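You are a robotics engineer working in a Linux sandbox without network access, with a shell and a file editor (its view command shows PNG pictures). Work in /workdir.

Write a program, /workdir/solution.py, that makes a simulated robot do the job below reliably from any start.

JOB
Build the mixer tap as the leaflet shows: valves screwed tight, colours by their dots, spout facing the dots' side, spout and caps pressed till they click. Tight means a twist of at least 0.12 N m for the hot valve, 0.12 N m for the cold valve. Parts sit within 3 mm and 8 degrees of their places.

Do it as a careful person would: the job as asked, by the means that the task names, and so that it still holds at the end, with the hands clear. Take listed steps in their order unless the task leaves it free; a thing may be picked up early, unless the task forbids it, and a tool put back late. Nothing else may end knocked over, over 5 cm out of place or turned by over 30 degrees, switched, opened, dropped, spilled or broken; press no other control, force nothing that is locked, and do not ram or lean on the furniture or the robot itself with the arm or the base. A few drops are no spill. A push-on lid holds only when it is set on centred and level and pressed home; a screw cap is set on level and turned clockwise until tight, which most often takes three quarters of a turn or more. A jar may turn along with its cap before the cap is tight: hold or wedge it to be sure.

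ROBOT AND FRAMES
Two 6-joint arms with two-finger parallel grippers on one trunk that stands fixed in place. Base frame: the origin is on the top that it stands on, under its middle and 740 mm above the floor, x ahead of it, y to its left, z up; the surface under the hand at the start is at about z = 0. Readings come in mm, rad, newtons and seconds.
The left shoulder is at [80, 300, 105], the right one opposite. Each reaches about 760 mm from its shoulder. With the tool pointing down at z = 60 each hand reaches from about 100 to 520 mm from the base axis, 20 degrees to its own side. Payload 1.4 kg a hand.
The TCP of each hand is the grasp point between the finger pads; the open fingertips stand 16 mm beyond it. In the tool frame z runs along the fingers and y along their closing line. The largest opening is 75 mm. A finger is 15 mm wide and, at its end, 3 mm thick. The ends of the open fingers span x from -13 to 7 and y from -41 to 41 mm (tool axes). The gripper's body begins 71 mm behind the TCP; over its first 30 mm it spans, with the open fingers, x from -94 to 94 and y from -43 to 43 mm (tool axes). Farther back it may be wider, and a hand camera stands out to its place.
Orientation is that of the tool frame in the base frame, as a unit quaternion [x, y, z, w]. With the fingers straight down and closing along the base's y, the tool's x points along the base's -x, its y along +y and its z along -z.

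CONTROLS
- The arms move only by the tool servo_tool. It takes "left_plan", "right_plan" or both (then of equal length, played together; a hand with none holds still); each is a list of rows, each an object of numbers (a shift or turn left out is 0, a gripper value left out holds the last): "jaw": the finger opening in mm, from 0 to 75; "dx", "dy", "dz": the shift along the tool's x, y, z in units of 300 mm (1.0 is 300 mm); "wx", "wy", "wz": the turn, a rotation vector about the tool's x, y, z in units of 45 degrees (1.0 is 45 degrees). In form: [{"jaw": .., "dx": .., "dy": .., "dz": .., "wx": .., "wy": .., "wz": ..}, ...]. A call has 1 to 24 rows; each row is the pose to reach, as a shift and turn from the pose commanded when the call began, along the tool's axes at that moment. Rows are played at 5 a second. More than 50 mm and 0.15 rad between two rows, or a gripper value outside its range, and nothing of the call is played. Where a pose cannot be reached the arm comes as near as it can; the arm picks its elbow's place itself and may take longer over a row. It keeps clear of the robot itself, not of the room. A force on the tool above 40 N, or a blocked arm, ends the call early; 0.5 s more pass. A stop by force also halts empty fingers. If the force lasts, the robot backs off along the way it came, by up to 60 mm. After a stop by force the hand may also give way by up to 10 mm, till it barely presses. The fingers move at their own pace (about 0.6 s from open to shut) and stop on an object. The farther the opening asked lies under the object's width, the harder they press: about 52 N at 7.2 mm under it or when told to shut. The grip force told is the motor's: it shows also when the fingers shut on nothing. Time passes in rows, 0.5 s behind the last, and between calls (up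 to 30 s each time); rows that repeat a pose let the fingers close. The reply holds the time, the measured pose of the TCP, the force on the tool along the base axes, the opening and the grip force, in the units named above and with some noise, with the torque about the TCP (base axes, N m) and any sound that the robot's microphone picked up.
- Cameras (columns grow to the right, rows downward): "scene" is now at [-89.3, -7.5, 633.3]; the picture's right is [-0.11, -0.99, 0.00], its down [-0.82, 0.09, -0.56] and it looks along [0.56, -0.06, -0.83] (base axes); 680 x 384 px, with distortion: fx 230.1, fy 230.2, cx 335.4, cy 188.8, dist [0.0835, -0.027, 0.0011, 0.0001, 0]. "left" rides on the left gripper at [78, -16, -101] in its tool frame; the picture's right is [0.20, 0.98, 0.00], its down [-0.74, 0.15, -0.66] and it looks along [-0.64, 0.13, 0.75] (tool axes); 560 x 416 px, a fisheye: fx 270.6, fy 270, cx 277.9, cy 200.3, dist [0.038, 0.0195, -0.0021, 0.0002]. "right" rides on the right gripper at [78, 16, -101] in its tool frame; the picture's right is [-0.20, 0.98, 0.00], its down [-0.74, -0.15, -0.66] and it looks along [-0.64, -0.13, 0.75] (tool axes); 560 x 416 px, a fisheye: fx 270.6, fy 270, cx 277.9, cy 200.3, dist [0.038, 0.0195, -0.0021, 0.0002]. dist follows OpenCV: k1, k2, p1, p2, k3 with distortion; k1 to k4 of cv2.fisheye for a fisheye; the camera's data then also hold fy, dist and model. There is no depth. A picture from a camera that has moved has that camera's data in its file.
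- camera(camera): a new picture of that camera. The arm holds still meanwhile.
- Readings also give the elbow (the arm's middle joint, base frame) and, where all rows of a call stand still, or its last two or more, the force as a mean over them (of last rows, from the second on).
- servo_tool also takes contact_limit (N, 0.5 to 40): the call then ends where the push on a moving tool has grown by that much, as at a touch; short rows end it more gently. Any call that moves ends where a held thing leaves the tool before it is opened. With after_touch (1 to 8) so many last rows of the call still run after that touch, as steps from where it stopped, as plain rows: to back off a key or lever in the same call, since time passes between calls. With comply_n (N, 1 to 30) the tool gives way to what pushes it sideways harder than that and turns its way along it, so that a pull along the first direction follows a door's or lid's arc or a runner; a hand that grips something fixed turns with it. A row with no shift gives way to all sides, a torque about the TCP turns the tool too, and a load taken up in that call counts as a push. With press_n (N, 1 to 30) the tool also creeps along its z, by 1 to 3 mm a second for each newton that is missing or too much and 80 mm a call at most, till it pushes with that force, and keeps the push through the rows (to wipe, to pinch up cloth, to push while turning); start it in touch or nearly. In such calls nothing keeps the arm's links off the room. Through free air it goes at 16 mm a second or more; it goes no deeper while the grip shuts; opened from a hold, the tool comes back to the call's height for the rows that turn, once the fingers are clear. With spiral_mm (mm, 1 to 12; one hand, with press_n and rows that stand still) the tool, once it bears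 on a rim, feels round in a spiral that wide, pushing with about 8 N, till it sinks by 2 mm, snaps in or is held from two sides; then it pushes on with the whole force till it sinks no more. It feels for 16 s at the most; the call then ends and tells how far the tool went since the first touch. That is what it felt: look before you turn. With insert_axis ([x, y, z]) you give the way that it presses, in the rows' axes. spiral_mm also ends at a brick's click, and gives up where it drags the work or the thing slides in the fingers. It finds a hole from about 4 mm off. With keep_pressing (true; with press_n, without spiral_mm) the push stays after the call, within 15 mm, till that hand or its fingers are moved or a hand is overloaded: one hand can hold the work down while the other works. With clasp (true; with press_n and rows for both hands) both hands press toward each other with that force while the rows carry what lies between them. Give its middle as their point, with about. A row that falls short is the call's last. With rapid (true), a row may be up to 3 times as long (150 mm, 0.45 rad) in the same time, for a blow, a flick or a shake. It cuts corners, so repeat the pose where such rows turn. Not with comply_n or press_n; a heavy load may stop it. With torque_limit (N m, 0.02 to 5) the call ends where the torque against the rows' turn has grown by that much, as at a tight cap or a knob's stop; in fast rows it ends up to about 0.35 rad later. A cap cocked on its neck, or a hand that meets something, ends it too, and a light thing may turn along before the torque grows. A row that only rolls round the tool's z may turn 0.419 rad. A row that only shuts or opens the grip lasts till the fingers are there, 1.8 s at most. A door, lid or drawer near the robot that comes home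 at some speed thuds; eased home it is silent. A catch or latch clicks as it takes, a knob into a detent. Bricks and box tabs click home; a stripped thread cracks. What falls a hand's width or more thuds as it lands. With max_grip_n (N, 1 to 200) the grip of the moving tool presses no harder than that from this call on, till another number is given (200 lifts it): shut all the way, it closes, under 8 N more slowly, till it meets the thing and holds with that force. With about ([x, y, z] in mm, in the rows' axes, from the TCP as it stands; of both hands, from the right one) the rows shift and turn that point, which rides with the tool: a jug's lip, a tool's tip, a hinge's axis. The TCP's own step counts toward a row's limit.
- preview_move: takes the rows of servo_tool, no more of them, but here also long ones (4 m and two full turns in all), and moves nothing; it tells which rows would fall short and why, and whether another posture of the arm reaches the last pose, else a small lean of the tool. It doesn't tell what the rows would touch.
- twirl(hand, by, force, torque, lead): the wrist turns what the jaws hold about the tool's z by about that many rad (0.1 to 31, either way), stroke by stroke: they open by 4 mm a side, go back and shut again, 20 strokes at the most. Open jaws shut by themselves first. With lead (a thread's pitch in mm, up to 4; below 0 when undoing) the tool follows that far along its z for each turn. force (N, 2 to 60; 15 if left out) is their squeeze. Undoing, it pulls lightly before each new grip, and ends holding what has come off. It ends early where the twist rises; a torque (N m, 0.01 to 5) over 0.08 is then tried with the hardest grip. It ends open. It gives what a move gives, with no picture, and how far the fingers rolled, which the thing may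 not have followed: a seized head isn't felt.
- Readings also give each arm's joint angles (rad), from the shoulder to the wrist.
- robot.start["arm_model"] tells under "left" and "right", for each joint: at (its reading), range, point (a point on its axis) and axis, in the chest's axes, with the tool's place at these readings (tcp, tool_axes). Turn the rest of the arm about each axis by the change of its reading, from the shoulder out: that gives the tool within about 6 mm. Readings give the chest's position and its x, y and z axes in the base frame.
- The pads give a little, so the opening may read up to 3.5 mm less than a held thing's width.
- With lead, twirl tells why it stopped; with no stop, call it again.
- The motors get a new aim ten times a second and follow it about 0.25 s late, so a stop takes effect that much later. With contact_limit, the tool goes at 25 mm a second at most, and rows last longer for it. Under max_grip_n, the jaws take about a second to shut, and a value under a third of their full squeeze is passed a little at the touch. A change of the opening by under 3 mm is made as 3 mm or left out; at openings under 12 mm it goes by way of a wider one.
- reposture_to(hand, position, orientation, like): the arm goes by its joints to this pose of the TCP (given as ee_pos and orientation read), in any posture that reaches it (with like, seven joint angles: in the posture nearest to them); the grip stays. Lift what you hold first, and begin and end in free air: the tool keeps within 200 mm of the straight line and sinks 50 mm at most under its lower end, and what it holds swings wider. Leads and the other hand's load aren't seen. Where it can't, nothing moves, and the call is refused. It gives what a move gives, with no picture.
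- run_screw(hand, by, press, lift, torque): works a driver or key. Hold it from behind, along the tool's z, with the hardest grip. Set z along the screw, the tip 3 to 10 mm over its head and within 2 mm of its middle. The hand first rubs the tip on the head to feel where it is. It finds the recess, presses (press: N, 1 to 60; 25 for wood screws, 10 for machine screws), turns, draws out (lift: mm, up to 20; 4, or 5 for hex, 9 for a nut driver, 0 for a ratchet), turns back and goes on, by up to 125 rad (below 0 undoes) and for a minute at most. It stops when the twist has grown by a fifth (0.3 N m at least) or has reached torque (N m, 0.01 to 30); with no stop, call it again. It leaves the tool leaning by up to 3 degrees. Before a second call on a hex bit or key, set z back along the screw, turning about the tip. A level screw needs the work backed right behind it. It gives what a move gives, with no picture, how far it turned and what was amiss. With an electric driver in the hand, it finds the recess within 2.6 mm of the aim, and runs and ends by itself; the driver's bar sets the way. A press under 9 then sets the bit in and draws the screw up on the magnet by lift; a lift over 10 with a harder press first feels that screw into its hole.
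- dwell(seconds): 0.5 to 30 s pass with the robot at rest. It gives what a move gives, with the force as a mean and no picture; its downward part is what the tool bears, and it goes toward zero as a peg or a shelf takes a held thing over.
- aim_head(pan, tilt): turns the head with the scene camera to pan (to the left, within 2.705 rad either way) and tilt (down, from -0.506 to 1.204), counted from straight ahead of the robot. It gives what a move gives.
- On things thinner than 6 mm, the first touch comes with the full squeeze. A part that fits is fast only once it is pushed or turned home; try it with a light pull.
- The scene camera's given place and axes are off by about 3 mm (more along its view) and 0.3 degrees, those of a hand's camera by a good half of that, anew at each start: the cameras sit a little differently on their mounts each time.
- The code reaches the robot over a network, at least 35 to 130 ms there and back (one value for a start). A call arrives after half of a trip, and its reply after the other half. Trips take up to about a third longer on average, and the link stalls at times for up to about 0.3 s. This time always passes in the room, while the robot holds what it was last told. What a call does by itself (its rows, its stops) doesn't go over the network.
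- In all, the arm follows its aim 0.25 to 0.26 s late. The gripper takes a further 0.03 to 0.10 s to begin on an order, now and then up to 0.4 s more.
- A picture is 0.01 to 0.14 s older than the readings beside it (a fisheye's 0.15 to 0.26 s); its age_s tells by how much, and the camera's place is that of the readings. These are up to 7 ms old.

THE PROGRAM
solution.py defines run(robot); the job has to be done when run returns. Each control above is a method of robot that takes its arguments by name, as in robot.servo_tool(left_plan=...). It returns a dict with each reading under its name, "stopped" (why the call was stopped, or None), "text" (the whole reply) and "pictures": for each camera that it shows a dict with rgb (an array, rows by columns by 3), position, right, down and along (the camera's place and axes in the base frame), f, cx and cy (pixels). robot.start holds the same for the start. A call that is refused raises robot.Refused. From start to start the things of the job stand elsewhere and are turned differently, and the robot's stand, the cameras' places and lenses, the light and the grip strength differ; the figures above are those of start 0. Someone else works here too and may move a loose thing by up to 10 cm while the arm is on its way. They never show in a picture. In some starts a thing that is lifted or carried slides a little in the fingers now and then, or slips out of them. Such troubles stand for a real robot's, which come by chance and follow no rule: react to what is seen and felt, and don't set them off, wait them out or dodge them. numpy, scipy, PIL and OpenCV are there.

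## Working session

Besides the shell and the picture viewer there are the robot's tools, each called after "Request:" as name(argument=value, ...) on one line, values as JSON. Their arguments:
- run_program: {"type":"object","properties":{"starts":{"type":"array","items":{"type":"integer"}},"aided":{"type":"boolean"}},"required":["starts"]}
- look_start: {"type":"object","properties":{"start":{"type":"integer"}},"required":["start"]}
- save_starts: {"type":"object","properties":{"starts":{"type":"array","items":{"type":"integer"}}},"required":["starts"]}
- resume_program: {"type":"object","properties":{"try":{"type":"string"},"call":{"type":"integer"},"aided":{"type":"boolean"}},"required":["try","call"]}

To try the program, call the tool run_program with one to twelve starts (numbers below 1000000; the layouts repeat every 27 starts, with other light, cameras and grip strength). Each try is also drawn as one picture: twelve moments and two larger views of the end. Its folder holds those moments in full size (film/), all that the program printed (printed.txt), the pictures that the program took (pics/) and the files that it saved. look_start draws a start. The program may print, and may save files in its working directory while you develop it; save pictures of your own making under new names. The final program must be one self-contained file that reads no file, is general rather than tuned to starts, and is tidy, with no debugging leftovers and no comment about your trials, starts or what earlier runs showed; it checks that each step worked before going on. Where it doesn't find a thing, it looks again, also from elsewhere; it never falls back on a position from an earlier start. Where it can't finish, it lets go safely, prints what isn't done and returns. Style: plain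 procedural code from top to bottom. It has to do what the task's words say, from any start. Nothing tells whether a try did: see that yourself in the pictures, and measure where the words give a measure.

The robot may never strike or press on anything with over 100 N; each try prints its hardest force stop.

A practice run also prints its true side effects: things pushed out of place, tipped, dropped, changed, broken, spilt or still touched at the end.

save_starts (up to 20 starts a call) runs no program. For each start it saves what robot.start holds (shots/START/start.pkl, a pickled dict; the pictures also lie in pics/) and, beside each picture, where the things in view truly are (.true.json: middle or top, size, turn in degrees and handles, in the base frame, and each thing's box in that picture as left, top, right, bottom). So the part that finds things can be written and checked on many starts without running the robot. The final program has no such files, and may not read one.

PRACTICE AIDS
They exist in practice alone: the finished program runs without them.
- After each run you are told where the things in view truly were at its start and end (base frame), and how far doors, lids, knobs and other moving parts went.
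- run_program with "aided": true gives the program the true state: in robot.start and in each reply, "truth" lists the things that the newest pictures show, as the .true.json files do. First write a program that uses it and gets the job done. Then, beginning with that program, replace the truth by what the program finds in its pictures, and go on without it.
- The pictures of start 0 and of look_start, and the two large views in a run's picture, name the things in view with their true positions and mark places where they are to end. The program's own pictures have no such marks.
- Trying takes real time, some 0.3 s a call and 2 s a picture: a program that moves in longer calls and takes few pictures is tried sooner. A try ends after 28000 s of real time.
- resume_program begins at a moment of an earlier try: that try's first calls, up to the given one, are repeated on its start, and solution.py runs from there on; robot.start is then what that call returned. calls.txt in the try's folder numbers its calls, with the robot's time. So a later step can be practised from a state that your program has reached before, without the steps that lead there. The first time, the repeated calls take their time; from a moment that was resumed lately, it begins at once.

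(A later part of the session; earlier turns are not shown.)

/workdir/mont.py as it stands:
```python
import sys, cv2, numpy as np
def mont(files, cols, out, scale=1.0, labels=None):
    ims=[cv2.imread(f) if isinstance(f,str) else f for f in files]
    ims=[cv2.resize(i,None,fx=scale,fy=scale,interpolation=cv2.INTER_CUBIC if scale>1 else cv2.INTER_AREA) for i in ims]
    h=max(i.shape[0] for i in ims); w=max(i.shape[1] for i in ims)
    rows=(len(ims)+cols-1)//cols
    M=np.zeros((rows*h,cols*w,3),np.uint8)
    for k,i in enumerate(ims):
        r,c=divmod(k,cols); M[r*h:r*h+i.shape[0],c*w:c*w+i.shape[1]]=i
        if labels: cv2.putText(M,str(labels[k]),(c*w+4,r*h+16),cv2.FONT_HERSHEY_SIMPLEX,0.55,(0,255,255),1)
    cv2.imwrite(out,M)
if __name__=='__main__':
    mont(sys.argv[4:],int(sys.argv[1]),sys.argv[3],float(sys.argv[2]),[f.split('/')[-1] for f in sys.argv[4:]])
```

View /tmp/end_198.png

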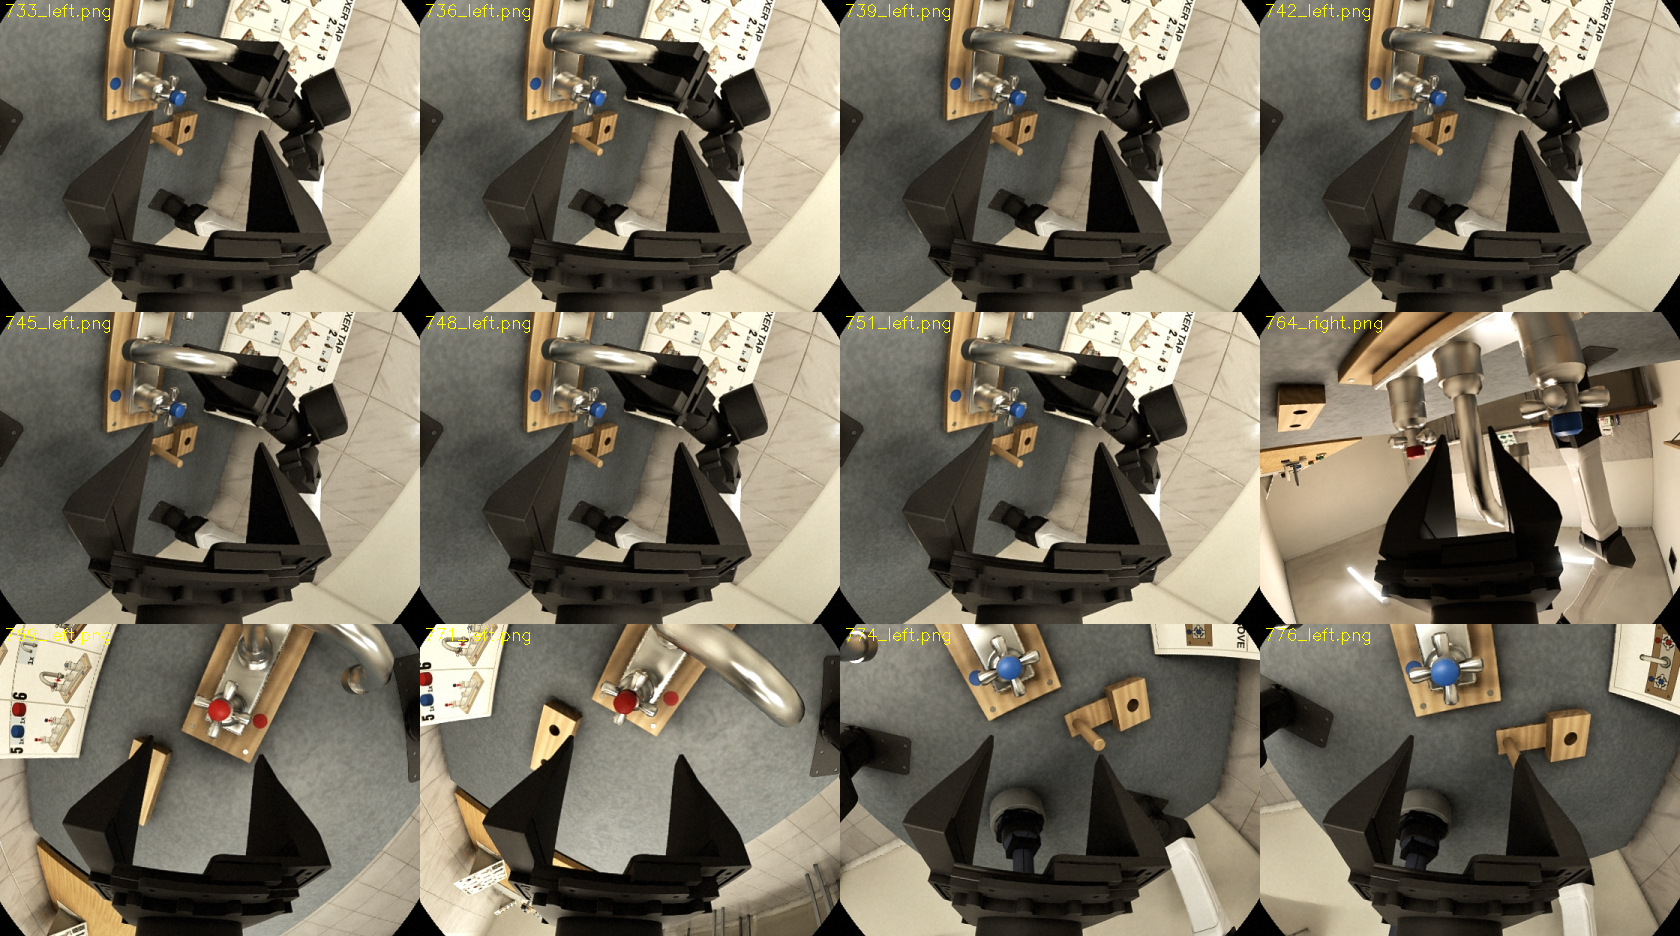

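Request:
run_program(starts=[209,210,211,212,213,214,215,216,217,218,219,220], aided=false)

```text
start 209: the program ran to its end; ended at 1491 s after 735 calls; force stops 0; side effects: none; picture: runs/083_start209/film.png
truly, at the start (base frame, mm): valve cover middle [293.0, 299.0, 13.0], turned -89.0 degrees; cross handle middle [473.0, 81.0, 9.0], turned -53.0 degrees; valve cover middle [197.0, -92.0, 13.0], turned 34.0 degrees; cross handle middle [228.0, 170.0, 9.0], turned 17.0 degrees; hot valve middle [658.0, 224.0, 11.0], turned 3.0 degrees; index cap middle [153.0, -6.0, 6.0], turned 172.0 degrees; cold valve middle [412.0, 373.0, 11.0], turned -34.0 degrees; index cap middle [400.0, 543.0, 6.0], turned 36.0 degrees; spout middle [295.0, -69.0, 88.0], turned -135.0 degrees; tap leaflet middle [694.0, 19.0, 133.0], turned -142.0 degrees
truly, at the end (base frame, mm): valve cover middle [413.0, 201.0, 75.0], turned -133.0 degrees; cross handle middle [414.0, 201.0, 97.0], turned -47.0 degrees; valve cover middle [307.0, 96.0, 75.0], turned 79.0 degrees; cross handle middle [308.0, 96.0, 97.0], turned 44.0 degrees; index cap middle [308.0, 95.0, 113.0], turned 4.0 degrees; spout middle [330.0, 179.0, 123.0], turned -135.0 degrees
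The tap is built.

start 210: the program ran to its end; ended at 1558 s after 758 calls; force stops 0; side effects: none; picture: runs/083_start210/film.png
truly, at the start (base frame, mm): valve cover middle [569.0, 309.0, 13.0], turned 151.0 degrees; cross handle middle [235.0, 176.0, 9.0], turned 179.0 degrees; valve cover middle [346.0, -48.0, 13.0], turned 90.0 degrees; cross handle middle [105.0, 156.0, 9.0], turned 91.0 degrees; hot valve middle [498.0, 104.0, 11.0], turned 24.0 degrees; index cap middle [-41.0, -125.0, 6.0], turned 128.0 degrees; cold valve middle [607.0, 135.0, 11.0], turned 136.0 degrees; index cap middle [559.0, 392.0, 6.0], turned 138.0 degrees; spout middle [224.0, -139.0, 88.0], turned -135.0 degrees; tap leaflet middle [497.0, -186.0, 133.0], turned -143.0 degrees
truly, at the end (base frame, mm): valve cover middle [237.0, 24.0, 75.0], turned 2.0 degrees; cross handle middle [343.0, 131.0, 97.0], turned -135.0 degrees; valve cover middle [343.0, 131.0, 75.0], turned 77.0 degrees; cross handle middle [237.0, 25.0, 97.0], turned -137.0 degrees; index cap middle [343.0, 131.0, 113.0], turned 99.0 degrees; index cap middle [237.0, 25.0, 113.0], turned -27.0 degrees; spout middle [260.0, 108.0, 123.0], turned -135.0 degrees
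The tap is built.

start 211: the program ran to its end; ended at 1436 s after 737 calls; force stops 0; side effects: none; picture: runs/083_start211/film.png
truly, at the start (base frame, mm): valve cover middle [639.0, 321.0, 13.0], turned 62.0 degrees; cross handle middle [468.0, 494.0, 9.0], turned -2.0 degrees; valve cover middle [160.0, -34.0, 13.0], turned 105.0 degrees; cross handle middle [354.0, -54.0, 9.0], turned -161.0 degrees; hot valve middle [315.0, 275.0, 11.0], turned 111.0 degrees; index cap middle [69.0, -149.0, 6.0], turned 7.0 degrees; cold valve middle [431.0, 318.0, 11.0], turned 84.0 degrees; index cap middle [611.0, 450.0, 6.0], turned -106.0 degrees; spout middle [260.0, -104.0, 88.0], turned -135.0 degrees; tap leaflet middle [593.0, -114.0, 133.0], turned -131.0 degrees
truly, at the end (base frame, mm): valve cover middle [273.0, 60.0, 75.0], turned 78.0 degrees; cross handle middle [378.0, 166.0, 97.0], turned -137.0 degrees; valve cover middle [378.0, 167.0, 75.0], turned -149.0 degrees; cross handle middle [272.0, 60.0, 97.0], turned 135.0 degrees; index cap middle [378.0, 166.0, 113.0], turned 53.0 degrees; index cap middle [272.0, 60.0, 113.0], turned 104.0 degrees; spout middle [295.0, 143.0, 123.0], turned -135.0 degrees
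The tap is built.

start 212: the program ran to its end; ended at 1342 s after 692 calls; force stops 0; side effects: none; picture: runs/083_start212/film.png
truly, at the start (base frame, mm): valve cover middle [139.0, 516.0, 13.0], turned 179.0 degrees; cross handle middle [-33.0, 482.0, 9.0], turned -53.0 degrees; valve cover middle [150.0, -43.0, 13.0], turned 99.0 degrees; cross handle middle [358.0, -25.0, 9.0], turned -117.0 degrees; hot valve middle [364.0, 358.0, 11.0], turned -154.0 degrees; index cap middle [273.0, 12.0, 6.0], turned -137.0 degrees; cold valve middle [399.0, 534.0, 11.0], turned -139.0 degrees; index cap middle [214.0, 589.0, 6.0], turned -88.0 degrees; spout middle [357.0, 110.0, 88.0], turned -90.0 degrees; tap leaflet middle [582.0, 222.0, 133.0], turned -89.0 degrees
truly, at the end (base frame, mm): valve cover middle [251.0, 235.0, 75.0], turned 163.0 degrees; cross handle middle [250.0, 385.0, 97.0], turned -92.0 degrees; valve cover middle [250.0, 386.0, 75.0], turned -81.0 degrees; cross handle middle [250.0, 235.0, 97.0], turned -91.0 degrees; index cap middle [250.0, 385.0, 113.0], turned -32.0 degrees; index cap middle [250.0, 235.0, 113.0], turned -120.0 degrees; spout middle [207.0, 309.0, 123.0], turned -89.0 degrees
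The tap is built.

start 213: the program ran to its end; ended at 1469 s after 709 calls; force stops 0; side effects: none; picture: runs/083_start213/film.png
truly, at the start (base frame, mm): valve cover middle [192.0, 381.0, 13.0], turned 164.0 degrees; cross handle middle [255.0, 542.0, 9.0], turned 3.0 degrees; valve cover middle [126.0, -73.0, 13.0], turned -8.0 degrees; cross handle middle [331.0, 141.0, 9.0], turned 31.0 degrees; hot valve middle [423.0, 371.0, 11.0], turned 29.0 degrees; index cap middle [-66.0, 85.0, 6.0], turned -144.0 degrees; cold valve middle [354.0, 463.0, 11.0], turned 0.0 degrees; index cap middle [444.0, 448.0, 6.0], turned -147.0 degrees; spout middle [189.0, 37.0, 88.0], turned -135.0 degrees; tap leaflet middle [446.0, 2.0, 133.0], turned -139.0 degrees
truly, at the end (base frame, mm): valve cover middle [202.0, 202.0, 75.0], turned 90.0 degrees; cross handle middle [308.0, 308.0, 97.0], turned -136.0 degrees; valve cover middle [308.0, 308.0, 75.0], turned -21.0 degrees; cross handle middle [202.0, 201.0, 97.0], turned 42.0 degrees; index cap middle [308.0, 308.0, 113.0], turned -32.0 degrees; index cap middle [202.0, 202.0, 113.0], turned 168.0 degrees; spout middle [224.0, 285.0, 123.0], turned -135.0 degrees
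The tap is built.

start 214: the program ran to its end; ended at 1288 s after 666 calls; force stops 0; side effects: none; picture: runs/083_start214/film.png
truly, at the start (base frame, mm): valve cover middle [500.0, 117.0, 13.0], turned -80.0 degrees; cross handle middle [191.0, 219.0, 9.0], turned -7.0 degrees; valve cover middle [158.0, -64.0, 13.0], turned -77.0 degrees; cross handle middle [405.0, 22.0, 9.0], turned 159.0 degrees; hot valve middle [567.0, 97.0, 11.0], turned 43.0 degrees; index cap middle [145.0, -162.0, 6.0], turned -146.0 degrees; cold valve middle [638.0, 188.0, 11.0], turned -130.0 degrees; index cap middle [551.0, 341.0, 6.0], turned -47.0 degrees; spout middle [260.0, -104.0, 88.0], turned -135.0 degrees; tap leaflet middle [587.0, -131.0, 133.0], turned -136.0 degrees
truly, at the end (base frame, mm): valve cover middle [378.0, 167.0, 75.0], turned -50.0 degrees; cross handle middle [379.0, 166.0, 97.0], turned 43.0 degrees; valve cover middle [272.0, 60.0, 75.0], turned 89.0 degrees; cross handle middle [272.0, 60.0, 97.0], turned 136.0 degrees; index cap middle [272.0, 60.0, 113.0], turned -152.0 degrees; spout middle [295.0, 144.0, 123.0], turned -135.0 degrees
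The tap is built.

start 215: the program ran to its end; ended at 1579 s after 786 calls; force stops 0; side effects: none; picture: runs/083_start215/film.png
truly, at the start (base frame, mm): valve cover middle [517.0, 583.0, 13.0], turned 24.0 degrees; cross handle middle [402.0, 92.0, 9.0], turned -82.0 degrees; valve cover middle [330.0, 49.0, 13.0], turned 24.0 degrees; cross handle middle [280.0, -14.0, 9.0], turned 140.0 degrees; hot valve middle [496.0, 173.0, 11.0], turned -5.0 degrees; index cap middle [51.0, -80.0, 6.0], turned -153.0 degrees; cold valve middle [650.0, 177.0, 11.0], turned -119.0 degrees; index cap middle [487.0, 513.0, 6.0], turned 34.0 degrees; spout middle [224.0, -69.0, 88.0], turned -135.0 degrees; tap leaflet middle [520.0, -88.0, 133.0], turned -138.0 degrees
truly, at the end (base frame, mm): valve cover middle [236.0, 95.0, 75.0], turned -7.0 degrees; cross handle middle [343.0, 201.0, 97.0], turned -135.0 degrees; valve cover middle [343.0, 202.0, 75.0], turned 30.0 degrees; cross handle middle [237.0, 95.0, 97.0], turned -132.0 degrees; index cap middle [343.0, 202.0, 113.0], turned -125.0 degrees; index cap middle [237.0, 95.0, 113.0], turned -71.0 degrees; spout middle [260.0, 179.0, 123.0], turned -135.0 degrees
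The tap is built.

start 216: the program ran to its end; ended at 1310 s after 707 calls; force stops 0; side effects: none; picture: runs/083_start216/film.png
truly, at the start (base frame, mm): valve cover middle [269.0, 278.0, 13.0], turned -43.0 degrees; cross handle middle [773.0, 263.0, 9.0], turned 146.0 degrees; valve cover middle [363.0, 332.0, 13.0], turned 164.0 degrees; cross handle middle [153.0, 114.0, 9.0], turned 32.0 degrees; hot valve middle [514.0, 249.0, 11.0], turned -153.0 degrees; index cap middle [148.0, -147.0, 6.0], turned 49.0 degrees; cold valve middle [562.0, 321.0, 11.0], turned -90.0 degrees; index cap middle [496.0, 410.0, 6.0], turned -43.0 degrees; spout middle [295.0, -69.0, 88.0], turned -135.0 degrees; tap leaflet middle [565.0, 35.0, 133.0], turned -139.0 degrees
truly, at the end (base frame, mm): valve cover middle [413.0, 202.0, 75.0], turned -102.0 degrees; cross handle middle [308.0, 95.0, 97.0], turned -136.0 degrees; valve cover middle [308.0, 96.0, 75.0], turned 42.0 degrees; cross handle middle [413.0, 201.0, 97.0], turned 138.0 degrees; index cap middle [308.0, 95.0, 113.0], turned -148.0 degrees; spout middle [330.0, 179.0, 123.0], turned -135.0 degrees
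The tap is built.

start 217: the program ran to its end; ended at 1540 s after 752 calls; force stops 0; side effects: none; picture: runs/083_start217/film.png
truly, at the start (base frame, mm): valve cover middle [399.0, 325.0, 13.0], turned -24.0 degrees; cross handle middle [599.0, 221.0, 9.0], turned -46.0 degrees; valve cover middle [303.0, -82.0, 13.0], turned -9.0 degrees; cross handle middle [175.0, 197.0, 9.0], turned -112.0 degrees; hot valve middle [396.0, 221.0, 11.0], turned -8.0 degrees; index cap middle [-62.0, -72.0, 6.0], turned 146.0 degrees; cold valve middle [477.0, 367.0, 11.0], turned -41.0 degrees; index cap middle [525.0, 437.0, 6.0], turned -129.0 degrees; spout middle [189.0, -104.0, 88.0], turned -135.0 degrees; tap leaflet middle [565.0, -37.0, 133.0], turned -131.0 degrees
truly, at the end (base frame, mm): valve cover middle [201.0, 60.0, 75.0], turned -81.0 degrees; cross handle middle [308.0, 166.0, 97.0], turned -45.0 degrees; valve cover middle [308.0, 166.0, 75.0], turned -57.0 degrees; cross handle middle [201.0, 60.0, 97.0], turned -136.0 degrees; index cap middle [308.0, 166.0, 113.0], turned 175.0 degrees; index cap middle [202.0, 60.0, 113.0], turned 140.0 degrees; spout middle [224.0, 143.0, 123.0], turned -135.0 degrees
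The tap is built.

start 218: the program ran to its end; ended at 1457 s after 709 calls; force stops 0; side effects: none; picture: runs/083_start218/film.png
truly, at the start (base frame, mm): valve cover middle [204.0, 343.0, 13.0], turned -14.0 degrees; cross handle middle [621.0, 505.0, 9.0], turned -169.0 degrees; valve cover middle [393.0, 363.0, 13.0], turned 147.0 degrees; cross handle middle [152.0, -65.0, 9.0], turned -36.0 degrees; hot valve middle [491.0, 320.0, 11.0], turned -56.0 degrees; index cap middle [153.0, 24.0, 6.0], turned 124.0 degrees; cold valve middle [648.0, 328.0, 11.0], turned 115.0 degrees; index cap middle [429.0, 450.0, 6.0], turned -3.0 degrees; spout middle [260.0, -33.0, 88.0], turned -135.0 degrees; tap leaflet middle [604.0, 28.0, 133.0], turned -137.0 degrees
truly, at the end (base frame, mm): valve cover middle [379.0, 236.0, 75.0], turned -90.0 degrees; cross handle middle [273.0, 131.0, 97.0], turned 135.0 degrees; valve cover middle [273.0, 131.0, 75.0], turned 162.0 degrees; cross handle middle [378.0, 237.0, 97.0], turned 42.0 degrees; index cap middle [272.0, 131.0, 113.0], turned -80.0 degrees; spout middle [295.0, 214.0, 123.0], turned -135.0 degrees
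The tap is built.

start 219: the program ran to its end; ended at 1588 s after 747 calls; force stops 0; side effects: none; picture: runs/083_start219/film.png
truly, at the start (base frame, mm): valve cover middle [266.0, 515.0, 13.0], turned -18.0 degrees; cross handle middle [192.0, 396.0, 9.0], turned -83.0 degrees; valve cover middle [82.0, 38.0, 13.0], turned 178.0 degrees; cross handle middle [324.0, 97.0, 9.0], turned -170.0 degrees; hot valve middle [326.0, 392.0, 11.0], turned -126.0 degrees; index cap middle [14.0, -175.0, 6.0], turned 123.0 degrees; cold valve middle [563.0, 352.0, 11.0], turned -64.0 degrees; index cap middle [588.0, 456.0, 6.0], turned 50.0 degrees; spout middle [189.0, -33.0, 88.0], turned -135.0 degrees; tap leaflet middle [530.0, 37.0, 133.0], turned -145.0 degrees
truly, at the end (base frame, mm): valve cover middle [308.0, 237.0, 75.0], turned -126.0 degrees; cross handle middle [201.0, 131.0, 97.0], turned 132.0 degrees; valve cover middle [202.0, 130.0, 75.0], turned -151.0 degrees; cross handle middle [308.0, 237.0, 98.0], turned 137.0 degrees; index cap middle [308.0, 237.0, 113.0], turned 135.0 degrees; index cap middle [202.0, 131.0, 113.0], turned 35.0 degrees; spout middle [224.0, 214.0, 123.0], turned -135.0 degrees
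The tap is built.

start 220: the program ran to its end; ended at 1466 s after 750 calls; force stops 0; side effects: none; picture: runs/083_start220/film.png
truly, at the start (base frame, mm): valve cover middle [361.0, 182.0, 13.0], turned 154.0 degrees; cross handle middle [356.0, -150.0, 9.0], turned -159.0 degrees; valve cover middle [275.0, 101.0, 13.0], turned -24.0 degrees; cross handle middle [246.0, -141.0, 9.0], turned 80.0 degrees; hot valve middle [456.0, -136.0, 11.0], turned 100.0 degrees; index cap middle [57.0, 65.0, 6.0], turned 126.0 degrees; cold valve middle [613.0, -135.0, 11.0], turned 7.0 degrees; index cap middle [530.0, 2.0, 6.0], turned 30.0 degrees; spout middle [160.0, -107.0, 88.0], turned 180.0 degrees; tap leaflet middle [420.0, -340.0, 133.0], turned -174.0 degrees
truly, at the end (base frame, mm): valve cover middle [285.0, 0.0, 75.0], turned 76.0 degrees; cross handle middle [435.0, 0.0, 97.0], turned 178.0 degrees; valve cover middle [435.0, 0.0, 75.0], turned -113.0 degrees; cross handle middle [285.0, 0.0, 97.0], turned 2.0 degrees; index cap middle [435.0, 0.0, 113.0], turned -84.0 degrees; index cap middle [285.0, 0.0, 113.0], turned 46.0 degrees; spout middle [360.0, 43.0, 123.0], turned 180.0 degrees
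The tap is built.
```

```bash
cd /workdir && cat > /tmp/endm.py <<'E'
import glob,os,sys
sys.path.insert(0,'/workdir')
from mont import mont
run=sys.argv[1]; out=sys.argv[2]
fs=[];ls=[]
for s in sys.argv[3:]:
    p=sorted([f for f in glob.glob(f'/workdir/runs/{run}_start{s}/pics/*.png') if 'scene' not in f],key=lambda f:int(os.path.basename(f).split('_')[0]))
    for f in (p[-4],p[-3],p[-1]):
        fs.append(f); ls.append(f'{s} '+os.path.basename(f))
mont(fs,6,out,0.58,ls)
E
python3 /tmp/endm.py 083 /tmp/end_c.png $(seq 209 220)
```

```text
(no output)
```

View /tmp/end_c.png

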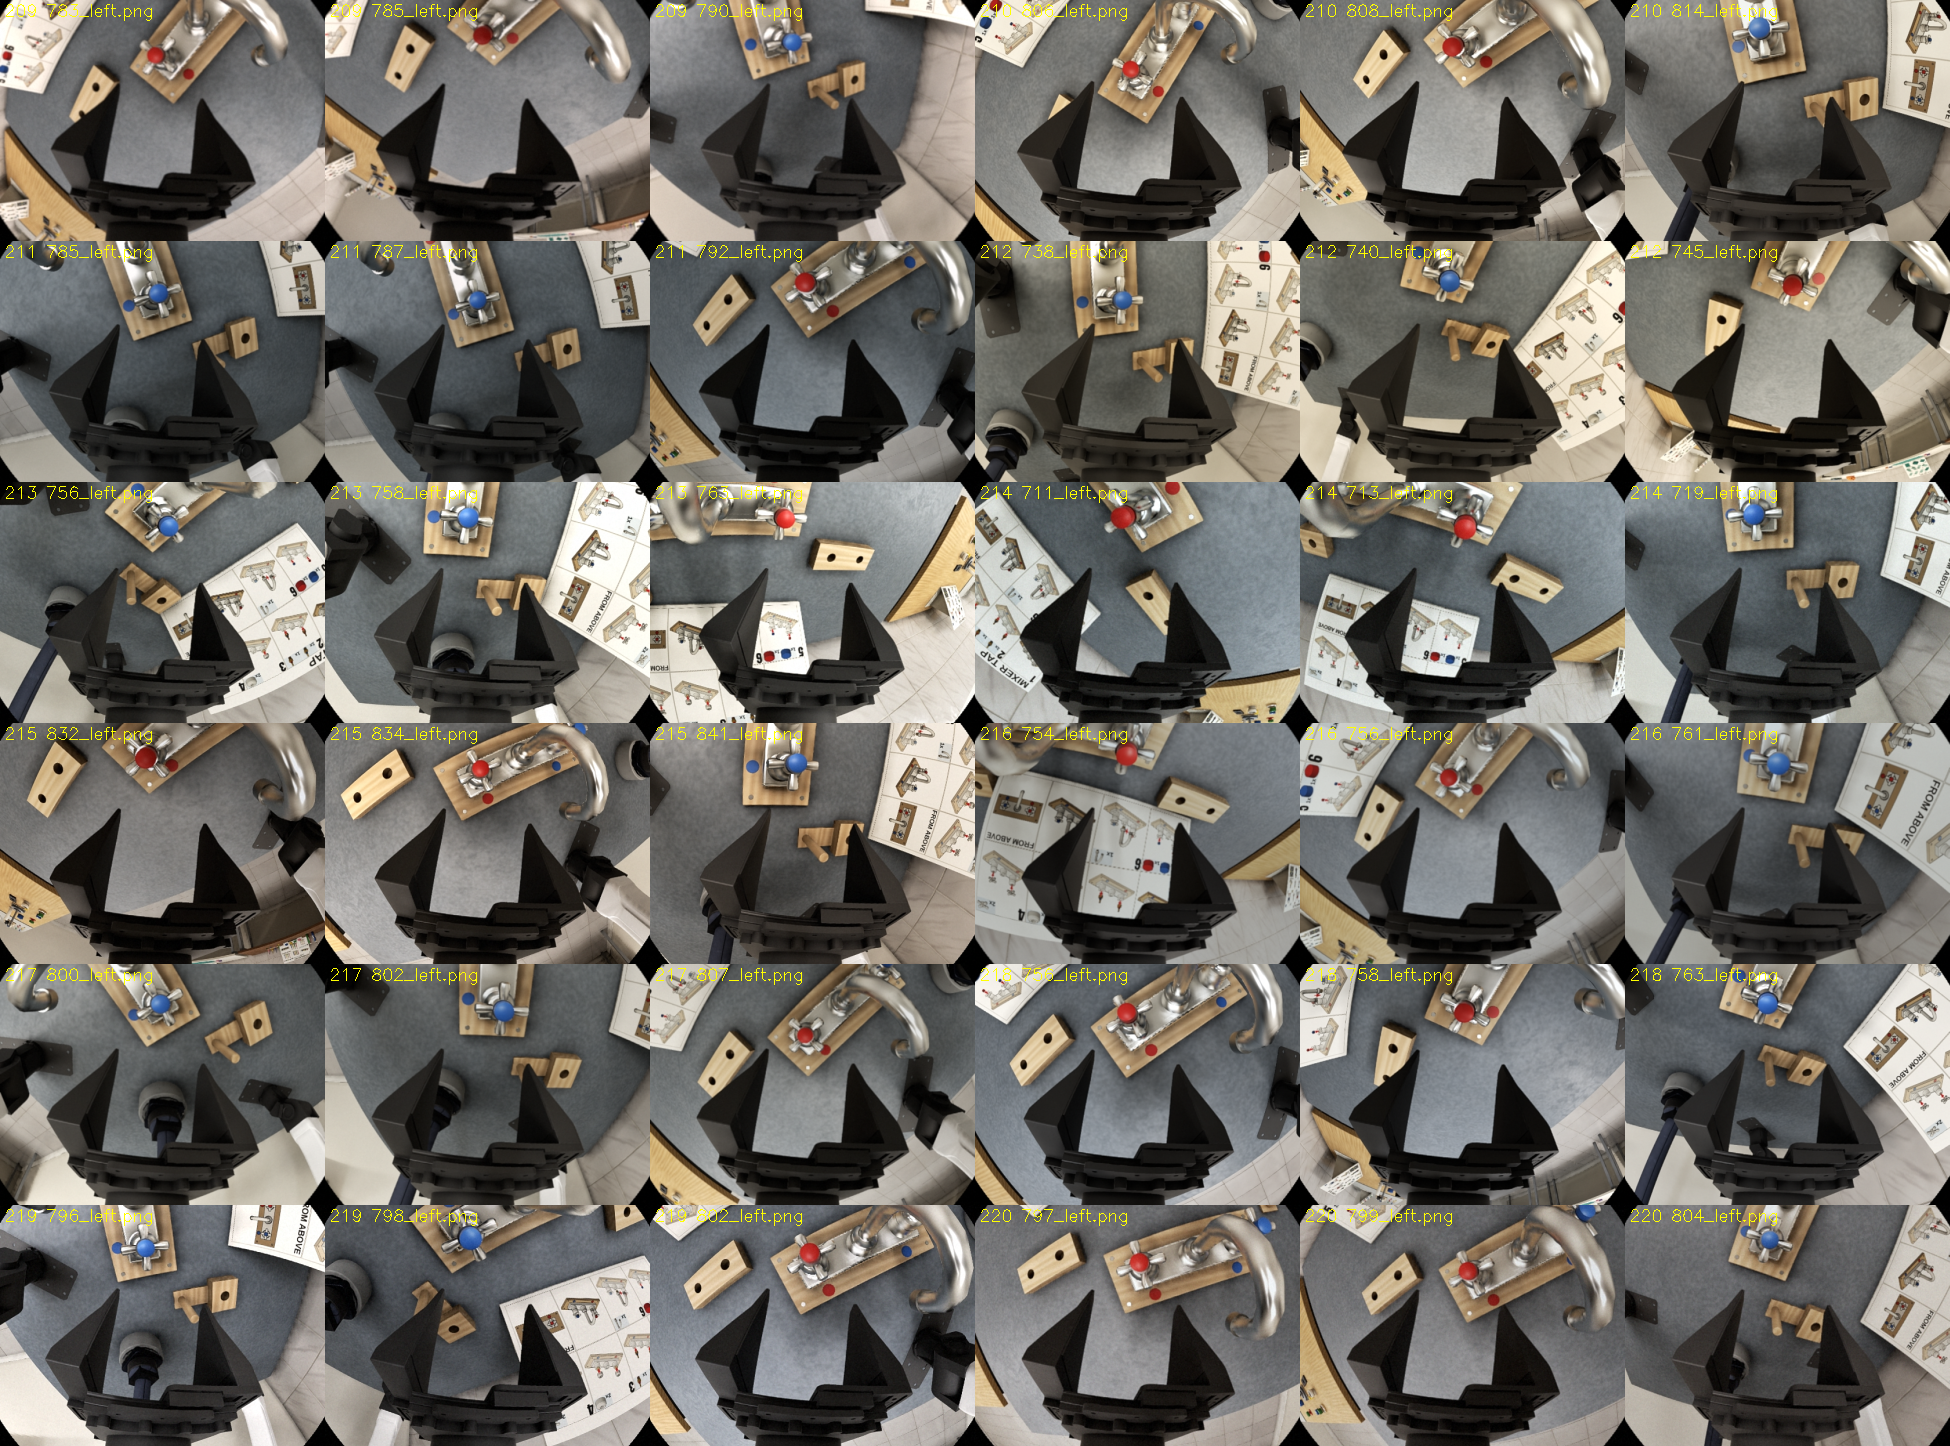

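Request:
run_program(starts=[221,222,223,224,225,226,227,228,229,230,231,232], aided=false)

```text
start 221: the program ran to its end; ended at 1482 s after 752 calls; force stops 0; side effects: none; picture: runs/084_start221/film.png
truly, at the start (base frame, mm): valve cover middle [341.0, 299.0, 13.0], turned 10.0 degrees; cross handle middle [475.0, 79.0, 9.0], turned 20.0 degrees; valve cover middle [224.0, 160.0, 13.0], turned 119.0 degrees; cross handle middle [133.0, 69.0, 9.0], turned 62.0 degrees; hot valve middle [596.0, 191.0, 11.0], turned -158.0 degrees; index cap middle [115.0, -181.0, 6.0], turned -25.0 degrees; cold valve middle [683.0, 266.0, 11.0], turned 22.0 degrees; index cap middle [707.0, 403.0, 6.0], turned 100.0 degrees; spout middle [295.0, -69.0, 88.0], turned -135.0 degrees; tap leaflet middle [605.0, -81.0, 133.0], turned -127.0 degrees
truly, at the end (base frame, mm): valve cover middle [308.0, 96.0, 75.0], turned -52.0 degrees; cross handle middle [308.0, 95.0, 97.0], turned -44.0 degrees; valve cover middle [414.0, 202.0, 75.0], turned 44.0 degrees; cross handle middle [413.0, 202.0, 97.0], turned 42.0 degrees; index cap middle [414.0, 202.0, 113.0], turned 49.0 degrees; index cap middle [308.0, 95.0, 113.0], turned 9.0 degrees; spout middle [330.0, 179.0, 123.0], turned -135.0 degrees
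The tap is built.

start 222: the program ran to its end; ended at 1556 s after 819 calls; force stops 0; side effects: none; picture: runs/084_start222/film.png
truly, at the start (base frame, mm): valve cover middle [462.0, 328.0, 13.0], turned 50.0 degrees; cross handle middle [324.0, 293.0, 9.0], turned -82.0 degrees; valve cover middle [177.0, -111.0, 13.0], turned -169.0 degrees; cross handle middle [226.0, 253.0, 9.0], turned 128.0 degrees; hot valve middle [550.0, 157.0, 11.0], turned -77.0 degrees; index cap middle [182.0, 71.0, 6.0], turned 111.0 degrees; cold valve middle [726.0, 131.0, 11.0], turned -134.0 degrees; index cap middle [447.0, 420.0, 6.0], turned -136.0 degrees; spout middle [295.0, -69.0, 88.0], turned -135.0 degrees; tap leaflet middle [567.0, -113.0, 133.0], turned -135.0 degrees
truly, at the end (base frame, mm): valve cover middle [307.0, 96.0, 75.0], turned 95.0 degrees; cross handle middle [414.0, 202.0, 98.0], turned -137.0 degrees; valve cover middle [414.0, 202.0, 75.0], turned -48.0 degrees; cross handle middle [308.0, 95.0, 97.0], turned 49.0 degrees; index cap middle [414.0, 202.0, 113.0], turned 156.0 degrees; index cap middle [308.0, 95.0, 113.0], turned 134.0 degrees; spout middle [330.0, 179.0, 123.0], turned -135.0 degrees
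The tap is built.

start 223: the program ran to its end; ended at 1431 s after 708 calls; force stops 0; side effects: none; picture: runs/084_start223/film.png
truly, at the start (base frame, mm): valve cover middle [546.0, 352.0, 13.0], turned 39.0 degrees; cross handle middle [340.0, 347.0, 9.0], turned 10.0 degrees; valve cover middle [164.0, 55.0, 13.0], turned -168.0 degrees; cross handle middle [163.0, -133.0, 9.0], turned -10.0 degrees; hot valve middle [492.0, 102.0, 11.0], turned -169.0 degrees; index cap middle [15.0, -106.0, 6.0], turned 7.0 degrees; cold valve middle [478.0, 380.0, 11.0], turned -156.0 degrees; index cap middle [465.0, 462.0, 6.0], turned -87.0 degrees; spout middle [260.0, -104.0, 88.0], turned -135.0 degrees; tap leaflet middle [591.0, -66.0, 133.0], turned -135.0 degrees
truly, at the end (base frame, mm): valve cover middle [272.0, 60.0, 75.0], turned -4.0 degrees; cross handle middle [378.0, 166.0, 97.0], turned 46.0 degrees; valve cover middle [379.0, 166.0, 75.0], turned 11.0 degrees; cross handle middle [272.0, 60.0, 97.0], turned 42.0 degrees; index cap middle [272.0, 60.0, 113.0], turned 151.0 degrees; spout middle [295.0, 144.0, 123.0], turned -135.0 degrees
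The tap is built.

start 224: the program ran to its end; ended at 1980 s after 893 calls; force stops 0; side effects: none; picture: runs/084_start224/film.png
truly, at the start (base frame, mm): valve cover middle [191.0, -62.0, 13.0], turned 42.0 degrees; cross handle middle [114.0, -18.0, 9.0], turned -150.0 degrees; valve cover middle [745.0, -275.0, 13.0], turned 113.0 degrees; cross handle middle [336.0, -363.0, 9.0], turned -33.0 degrees; hot valve middle [354.0, -89.0, 11.0], turned 66.0 degrees; index cap middle [534.0, -511.0, 6.0], turned 28.0 degrees; cold valve middle [297.0, -28.0, 42.0], turned 100.0 degrees; index cap middle [139.0, -81.0, 6.0], turned 37.0 degrees; spout middle [599.0, -306.0, 88.0], turned -45.0 degrees; tap leaflet middle [593.0, -11.0, 133.0], turned -45.0 degrees
truly, at the end (base frame, mm): valve cover middle [329.0, -187.0, 75.0], turned -20.0 degrees; cross handle middle [329.0, -187.0, 97.0], turned -45.0 degrees; valve cover middle [435.0, -294.0, 75.0], turned -162.0 degrees; cross handle middle [435.0, -293.0, 97.0], turned -47.0 degrees; index cap middle [329.0, -187.0, 113.0], turned 102.0 degrees; index cap middle [435.0, -293.0, 113.0], turned -10.0 degrees; spout middle [352.0, -271.0, 123.0], turned -44.0 degrees
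The tap is built.

start 225: the program ran to its end; ended at 1752 s after 822 calls; force stops 0; side effects: none; picture: runs/084_start225/film.png
truly, at the start (base frame, mm): valve cover middle [353.0, 36.0, 13.0], turned 120.0 degrees; cross handle middle [447.0, 155.0, 9.0], turned 111.0 degrees; valve cover middle [101.0, -59.0, 13.0], turned 171.0 degrees; cross handle middle [-66.0, -81.0, 9.0], turned 57.0 degrees; hot valve middle [502.0, 233.0, 42.0], turned -135.0 degrees; index cap middle [79.0, 2.0, 6.0], turned 50.0 degrees; cold valve middle [630.0, 248.0, 11.0], turned 102.0 degrees; index cap middle [457.0, 413.0, 6.0], turned -154.0 degrees; spout middle [224.0, -69.0, 88.0], turned -135.0 degrees; tap leaflet middle [571.0, -44.0, 133.0], turned -139.0 degrees
truly, at the end (base frame, mm): valve cover middle [342.0, 202.0, 75.0], turned 149.0 degrees; cross handle middle [343.0, 201.0, 97.0], turned 43.0 degrees; valve cover middle [237.0, 96.0, 75.0], turned -143.0 degrees; cross handle middle [237.0, 96.0, 97.0], turned 48.0 degrees; index cap middle [343.0, 202.0, 113.0], turned -27.0 degrees; index cap middle [237.0, 95.0, 113.0], turned 116.0 degrees; spout middle [260.0, 179.0, 123.0], turned -135.0 degrees
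The tap is built.

start 226: the program ran to its end; ended at 1897 s after 805 calls; force stops 0; side effects: none; picture: runs/084_start226/film.png
truly, at the start (base frame, mm): valve cover middle [271.0, -46.0, 13.0], turned 115.0 degrees; cross handle middle [306.0, 478.0, 9.0], turned 170.0 degrees; valve cover middle [84.0, 156.0, 13.0], turned 10.0 degrees; cross handle middle [149.0, -245.0, 9.0], turned -10.0 degrees; hot valve middle [547.0, 181.0, 11.0], turned 0.0 degrees; index cap middle [70.0, 82.0, 6.0], turned -102.0 degrees; cold valve middle [600.0, 258.0, 11.0], turned -146.0 degrees; index cap middle [410.0, 305.0, 6.0], turned -18.0 degrees; spout middle [189.0, -104.0, 88.0], turned -135.0 degrees; tap leaflet middle [507.0, -113.0, 133.0], turned -136.0 degrees
truly, at the end (base frame, mm): valve cover middle [307.0, 166.0, 75.0], turned 147.0 degrees; cross handle middle [308.0, 166.0, 97.0], turned 133.0 degrees; valve cover middle [202.0, 60.0, 75.0], turned 130.0 degrees; cross handle middle [149.0, -245.0, 9.0], turned -10.0 degrees; index cap middle [70.0, 82.0, 6.0], turned -102.0 degrees; cold valve middle [202.0, 60.0, 77.0], turned 76.0 degrees; index cap middle [410.0, 305.0, 6.0], turned -18.0 degrees; spout middle [189.0, -104.0, 88.0], turned -135.0 degrees
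Not done: the cold handle, the hot cap, the cold cap, the spout

start 227: the program ran to its end; ended at 1219 s after 651 calls; force stops 0; side effects: none; picture: runs/084_start227/film.png
truly, at the start (base frame, mm): cross handle middle [430.0, 116.0, 9.0], turned -147.0 degrees; valve cover middle [72.0, 74.0, 13.0], turned 128.0 degrees; cross handle middle [241.0, 278.0, 9.0], turned -71.0 degrees; hot valve middle [474.0, 202.0, 11.0], turned -123.0 degrees; index cap middle [135.0, 19.0, 6.0], turned 19.0 degrees; cold valve middle [442.0, 314.0, 11.0], turned 67.0 degrees; index cap middle [473.0, 489.0, 6.0], turned 103.0 degrees; spout middle [260.0, -33.0, 88.0], turned -135.0 degrees; tap leaflet middle [596.0, 46.0, 133.0], turned -139.0 degrees
truly, at the end (base frame, mm): valve cover middle [272.0, 131.0, 75.0], turned -132.0 degrees; cross handle middle [273.0, 131.0, 97.0], turned 135.0 degrees; valve cover middle [378.0, 237.0, 75.0], turned 139.0 degrees; cross handle middle [378.0, 237.0, 97.0], turned -46.0 degrees; index cap middle [378.0, 237.0, 113.0], turned 92.0 degrees; index cap middle [272.0, 131.0, 113.0], turned 117.0 degrees; spout middle [295.0, 214.0, 123.0], turned -135.0 degrees
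The tap is built.

start 228: the program ran to its end; ended at 1529 s after 763 calls; force stops 0; side effects: none; picture: runs/084_start228/film.png
truly, at the start (base frame, mm): valve cover middle [289.0, -366.0, 13.0], turned 125.0 degrees; cross handle middle [249.0, -294.0, 9.0], turned 70.0 degrees; valve cover middle [675.0, -396.0, 13.0], turned -9.0 degrees; cross handle middle [585.0, -509.0, 9.0], turned -111.0 degrees; hot valve middle [323.0, -76.0, 11.0], turned -158.0 degrees; index cap middle [551.0, -689.0, 6.0], turned 60.0 degrees; cold valve middle [402.0, -39.0, 11.0], turned -78.0 degrees; index cap middle [232.0, 134.0, 6.0], turned -170.0 degrees; spout middle [599.0, -306.0, 88.0], turned -45.0 degrees; tap leaflet middle [548.0, 49.0, 133.0], turned -39.0 degrees
truly, at the end (base frame, mm): valve cover middle [329.0, -188.0, 75.0], turned 107.0 degrees; cross handle middle [329.0, -188.0, 97.0], turned 42.0 degrees; valve cover middle [435.0, -294.0, 75.0], turned -69.0 degrees; cross handle middle [435.0, -293.0, 97.0], turned -42.0 degrees; index cap middle [329.0, -187.0, 113.0], turned 73.0 degrees; index cap middle [435.0, -293.0, 113.0], turned 101.0 degrees; spout middle [351.0, -270.0, 123.0], turned -45.0 degrees
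The tap is built.

start 229: the program ran to its end; ended at 1536 s after 847 calls; force stops 0; side effects: none; picture: runs/084_start229/film.png
truly, at the start (base frame, mm): valve cover middle [691.0, 413.0, 13.0], turned -28.0 degrees; cross handle middle [724.0, 238.0, 9.0], turned 35.0 degrees; valve cover middle [222.0, 173.0, 13.0], turned 108.0 degrees; cross handle middle [171.0, 1.0, 9.0], turned 117.0 degrees; hot valve middle [427.0, 291.0, 11.0], turned -158.0 degrees; index cap middle [93.0, -140.0, 6.0], turned -1.0 degrees; cold valve middle [521.0, 347.0, 11.0], turned -52.0 degrees; index cap middle [604.0, 419.0, 6.0], turned -99.0 degrees; spout middle [260.0, -104.0, 88.0], turned -135.0 degrees; tap leaflet middle [569.0, -19.0, 133.0], turned -143.0 degrees
truly, at the end (base frame, mm): valve cover middle [272.0, 61.0, 75.0], turned -22.0 degrees; cross handle middle [272.0, 60.0, 97.0], turned -48.0 degrees; valve cover middle [378.0, 166.0, 75.0], turned 123.0 degrees; cross handle middle [378.0, 166.0, 97.0], turned 137.0 degrees; index cap middle [378.0, 166.0, 113.0], turned 103.0 degrees; index cap middle [272.0, 60.0, 113.0], turned -142.0 degrees; spout middle [295.0, 143.0, 123.0], turned -135.0 degrees
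The tap is built.

start 230: the program ran to its end; ended at 3521 s after 1213 calls; force stops 0; side effects: none; picture: runs/084_start230/film.png
truly, at the start (base frame, mm): valve cover middle [639.0, 179.0, 13.0], turned 112.0 degrees; cross handle middle [679.0, 336.0, 9.0], turned -77.0 degrees; valve cover middle [179.0, 173.0, 13.0], turned 27.0 degrees; cross handle middle [140.0, -167.0, 9.0], turned -155.0 degrees; hot valve middle [448.0, 125.0, 15.0], turned -59.0 degrees; index cap middle [106.0, -107.0, 6.0], turned -93.0 degrees; cold valve middle [601.0, 127.0, 11.0], turned 146.0 degrees; index cap middle [429.0, 335.0, 6.0], turned -99.0 degrees; spout middle [260.0, -104.0, 88.0], turned -135.0 degrees; tap leaflet middle [589.0, -110.0, 133.0], turned -134.0 degrees
truly, at the end (base frame, mm): valve cover middle [272.0, 60.0, 75.0], turned 80.0 degrees; cross handle middle [585.0, 241.0, 36.0], turned -101.0 degrees; valve cover middle [378.0, 166.0, 75.0], turned -48.0 degrees; cross handle middle [378.0, 166.0, 97.0], turned -47.0 degrees; hot valve middle [378.0, 166.0, 77.0], turned -51.0 degrees; index cap middle [106.0, -107.0, 6.0], turned -93.0 degrees; cold valve middle [272.0, 60.0, 77.0], turned 136.0 degrees; index cap middle [429.0, 335.0, 6.0], turned -99.0 degrees; spout middle [260.0, -104.0, 88.0], turned -135.0 degrees
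Not done: the cold handle, the hot cap, the cold cap, the spout

start 231: the program ran to its end; ended at 1230 s after 653 calls; force stops 0; side effects: none; picture: runs/084_start231/film.png
truly, at the start (base frame, mm): valve cover middle [249.0, 156.0, 13.0], turned 21.0 degrees; cross handle middle [580.0, 496.0, 9.0], turned -52.0 degrees; valve cover middle [379.0, -23.0, 13.0], turned 162.0 degrees; cross handle middle [167.0, 187.0, 9.0], turned -108.0 degrees; hot valve middle [522.0, 127.0, 11.0], turned 98.0 degrees; index cap middle [82.0, -47.0, 6.0], turned -76.0 degrees; cold valve middle [610.0, 202.0, 11.0], turned 36.0 degrees; index cap middle [455.0, 376.0, 6.0], turned 42.0 degrees; spout middle [260.0, -104.0, 88.0], turned -135.0 degrees; tap leaflet middle [525.0, -131.0, 133.0], turned -130.0 degrees
truly, at the end (base frame, mm): valve cover middle [272.0, 60.0, 75.0], turned -54.0 degrees; cross handle middle [378.0, 166.0, 97.0], turned -133.0 degrees; valve cover middle [379.0, 166.0, 75.0], turned 115.0 degrees; cross handle middle [272.0, 60.0, 98.0], turned -135.0 degrees; index cap middle [378.0, 166.0, 113.0], turned -165.0 degrees; index cap middle [272.0, 60.0, 113.0], turned -141.0 degrees; spout middle [296.0, 144.0, 123.0], turned -136.0 degrees
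The tap is built.

start 232: the program ran to its end; ended at 1647 s after 922 calls; force stops 0; side effects: none; picture: runs/084_start232/film.png
truly, at the start (base frame, mm): valve cover middle [304.0, 135.0, 13.0], turned 114.0 degrees; cross handle middle [195.0, -82.0, 9.0], turned 60.0 degrees; valve cover middle [452.0, -170.0, 13.0], turned -93.0 degrees; cross handle middle [537.0, -182.0, 9.0], turned 174.0 degrees; hot valve middle [234.0, -4.0, 11.0], turned 163.0 degrees; index cap middle [730.0, -6.0, 6.0], turned 115.0 degrees; cold valve middle [177.0, 44.0, 11.0], turned 161.0 degrees; index cap middle [89.0, -43.0, 6.0], turned 135.0 degrees; spout middle [640.0, 107.0, 88.0], turned 0.0 degrees; tap leaflet middle [487.0, 354.0, 133.0], turned 1.0 degrees
truly, at the end (base frame, mm): valve cover middle [365.0, 0.0, 75.0], turned 69.0 degrees; cross handle middle [365.0, 0.0, 97.0], turned -91.0 degrees; valve cover middle [515.0, 0.0, 75.0], turned -106.0 degrees; cross handle middle [515.0, 0.0, 98.0], turned -179.0 degrees; index cap middle [365.0, 0.0, 113.0], turned 80.0 degrees; index cap middle [515.0, 0.0, 113.0], turned 32.0 degrees; spout middle [440.0, -43.0, 123.0], turned -1.0 degrees
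The tap is built.
```

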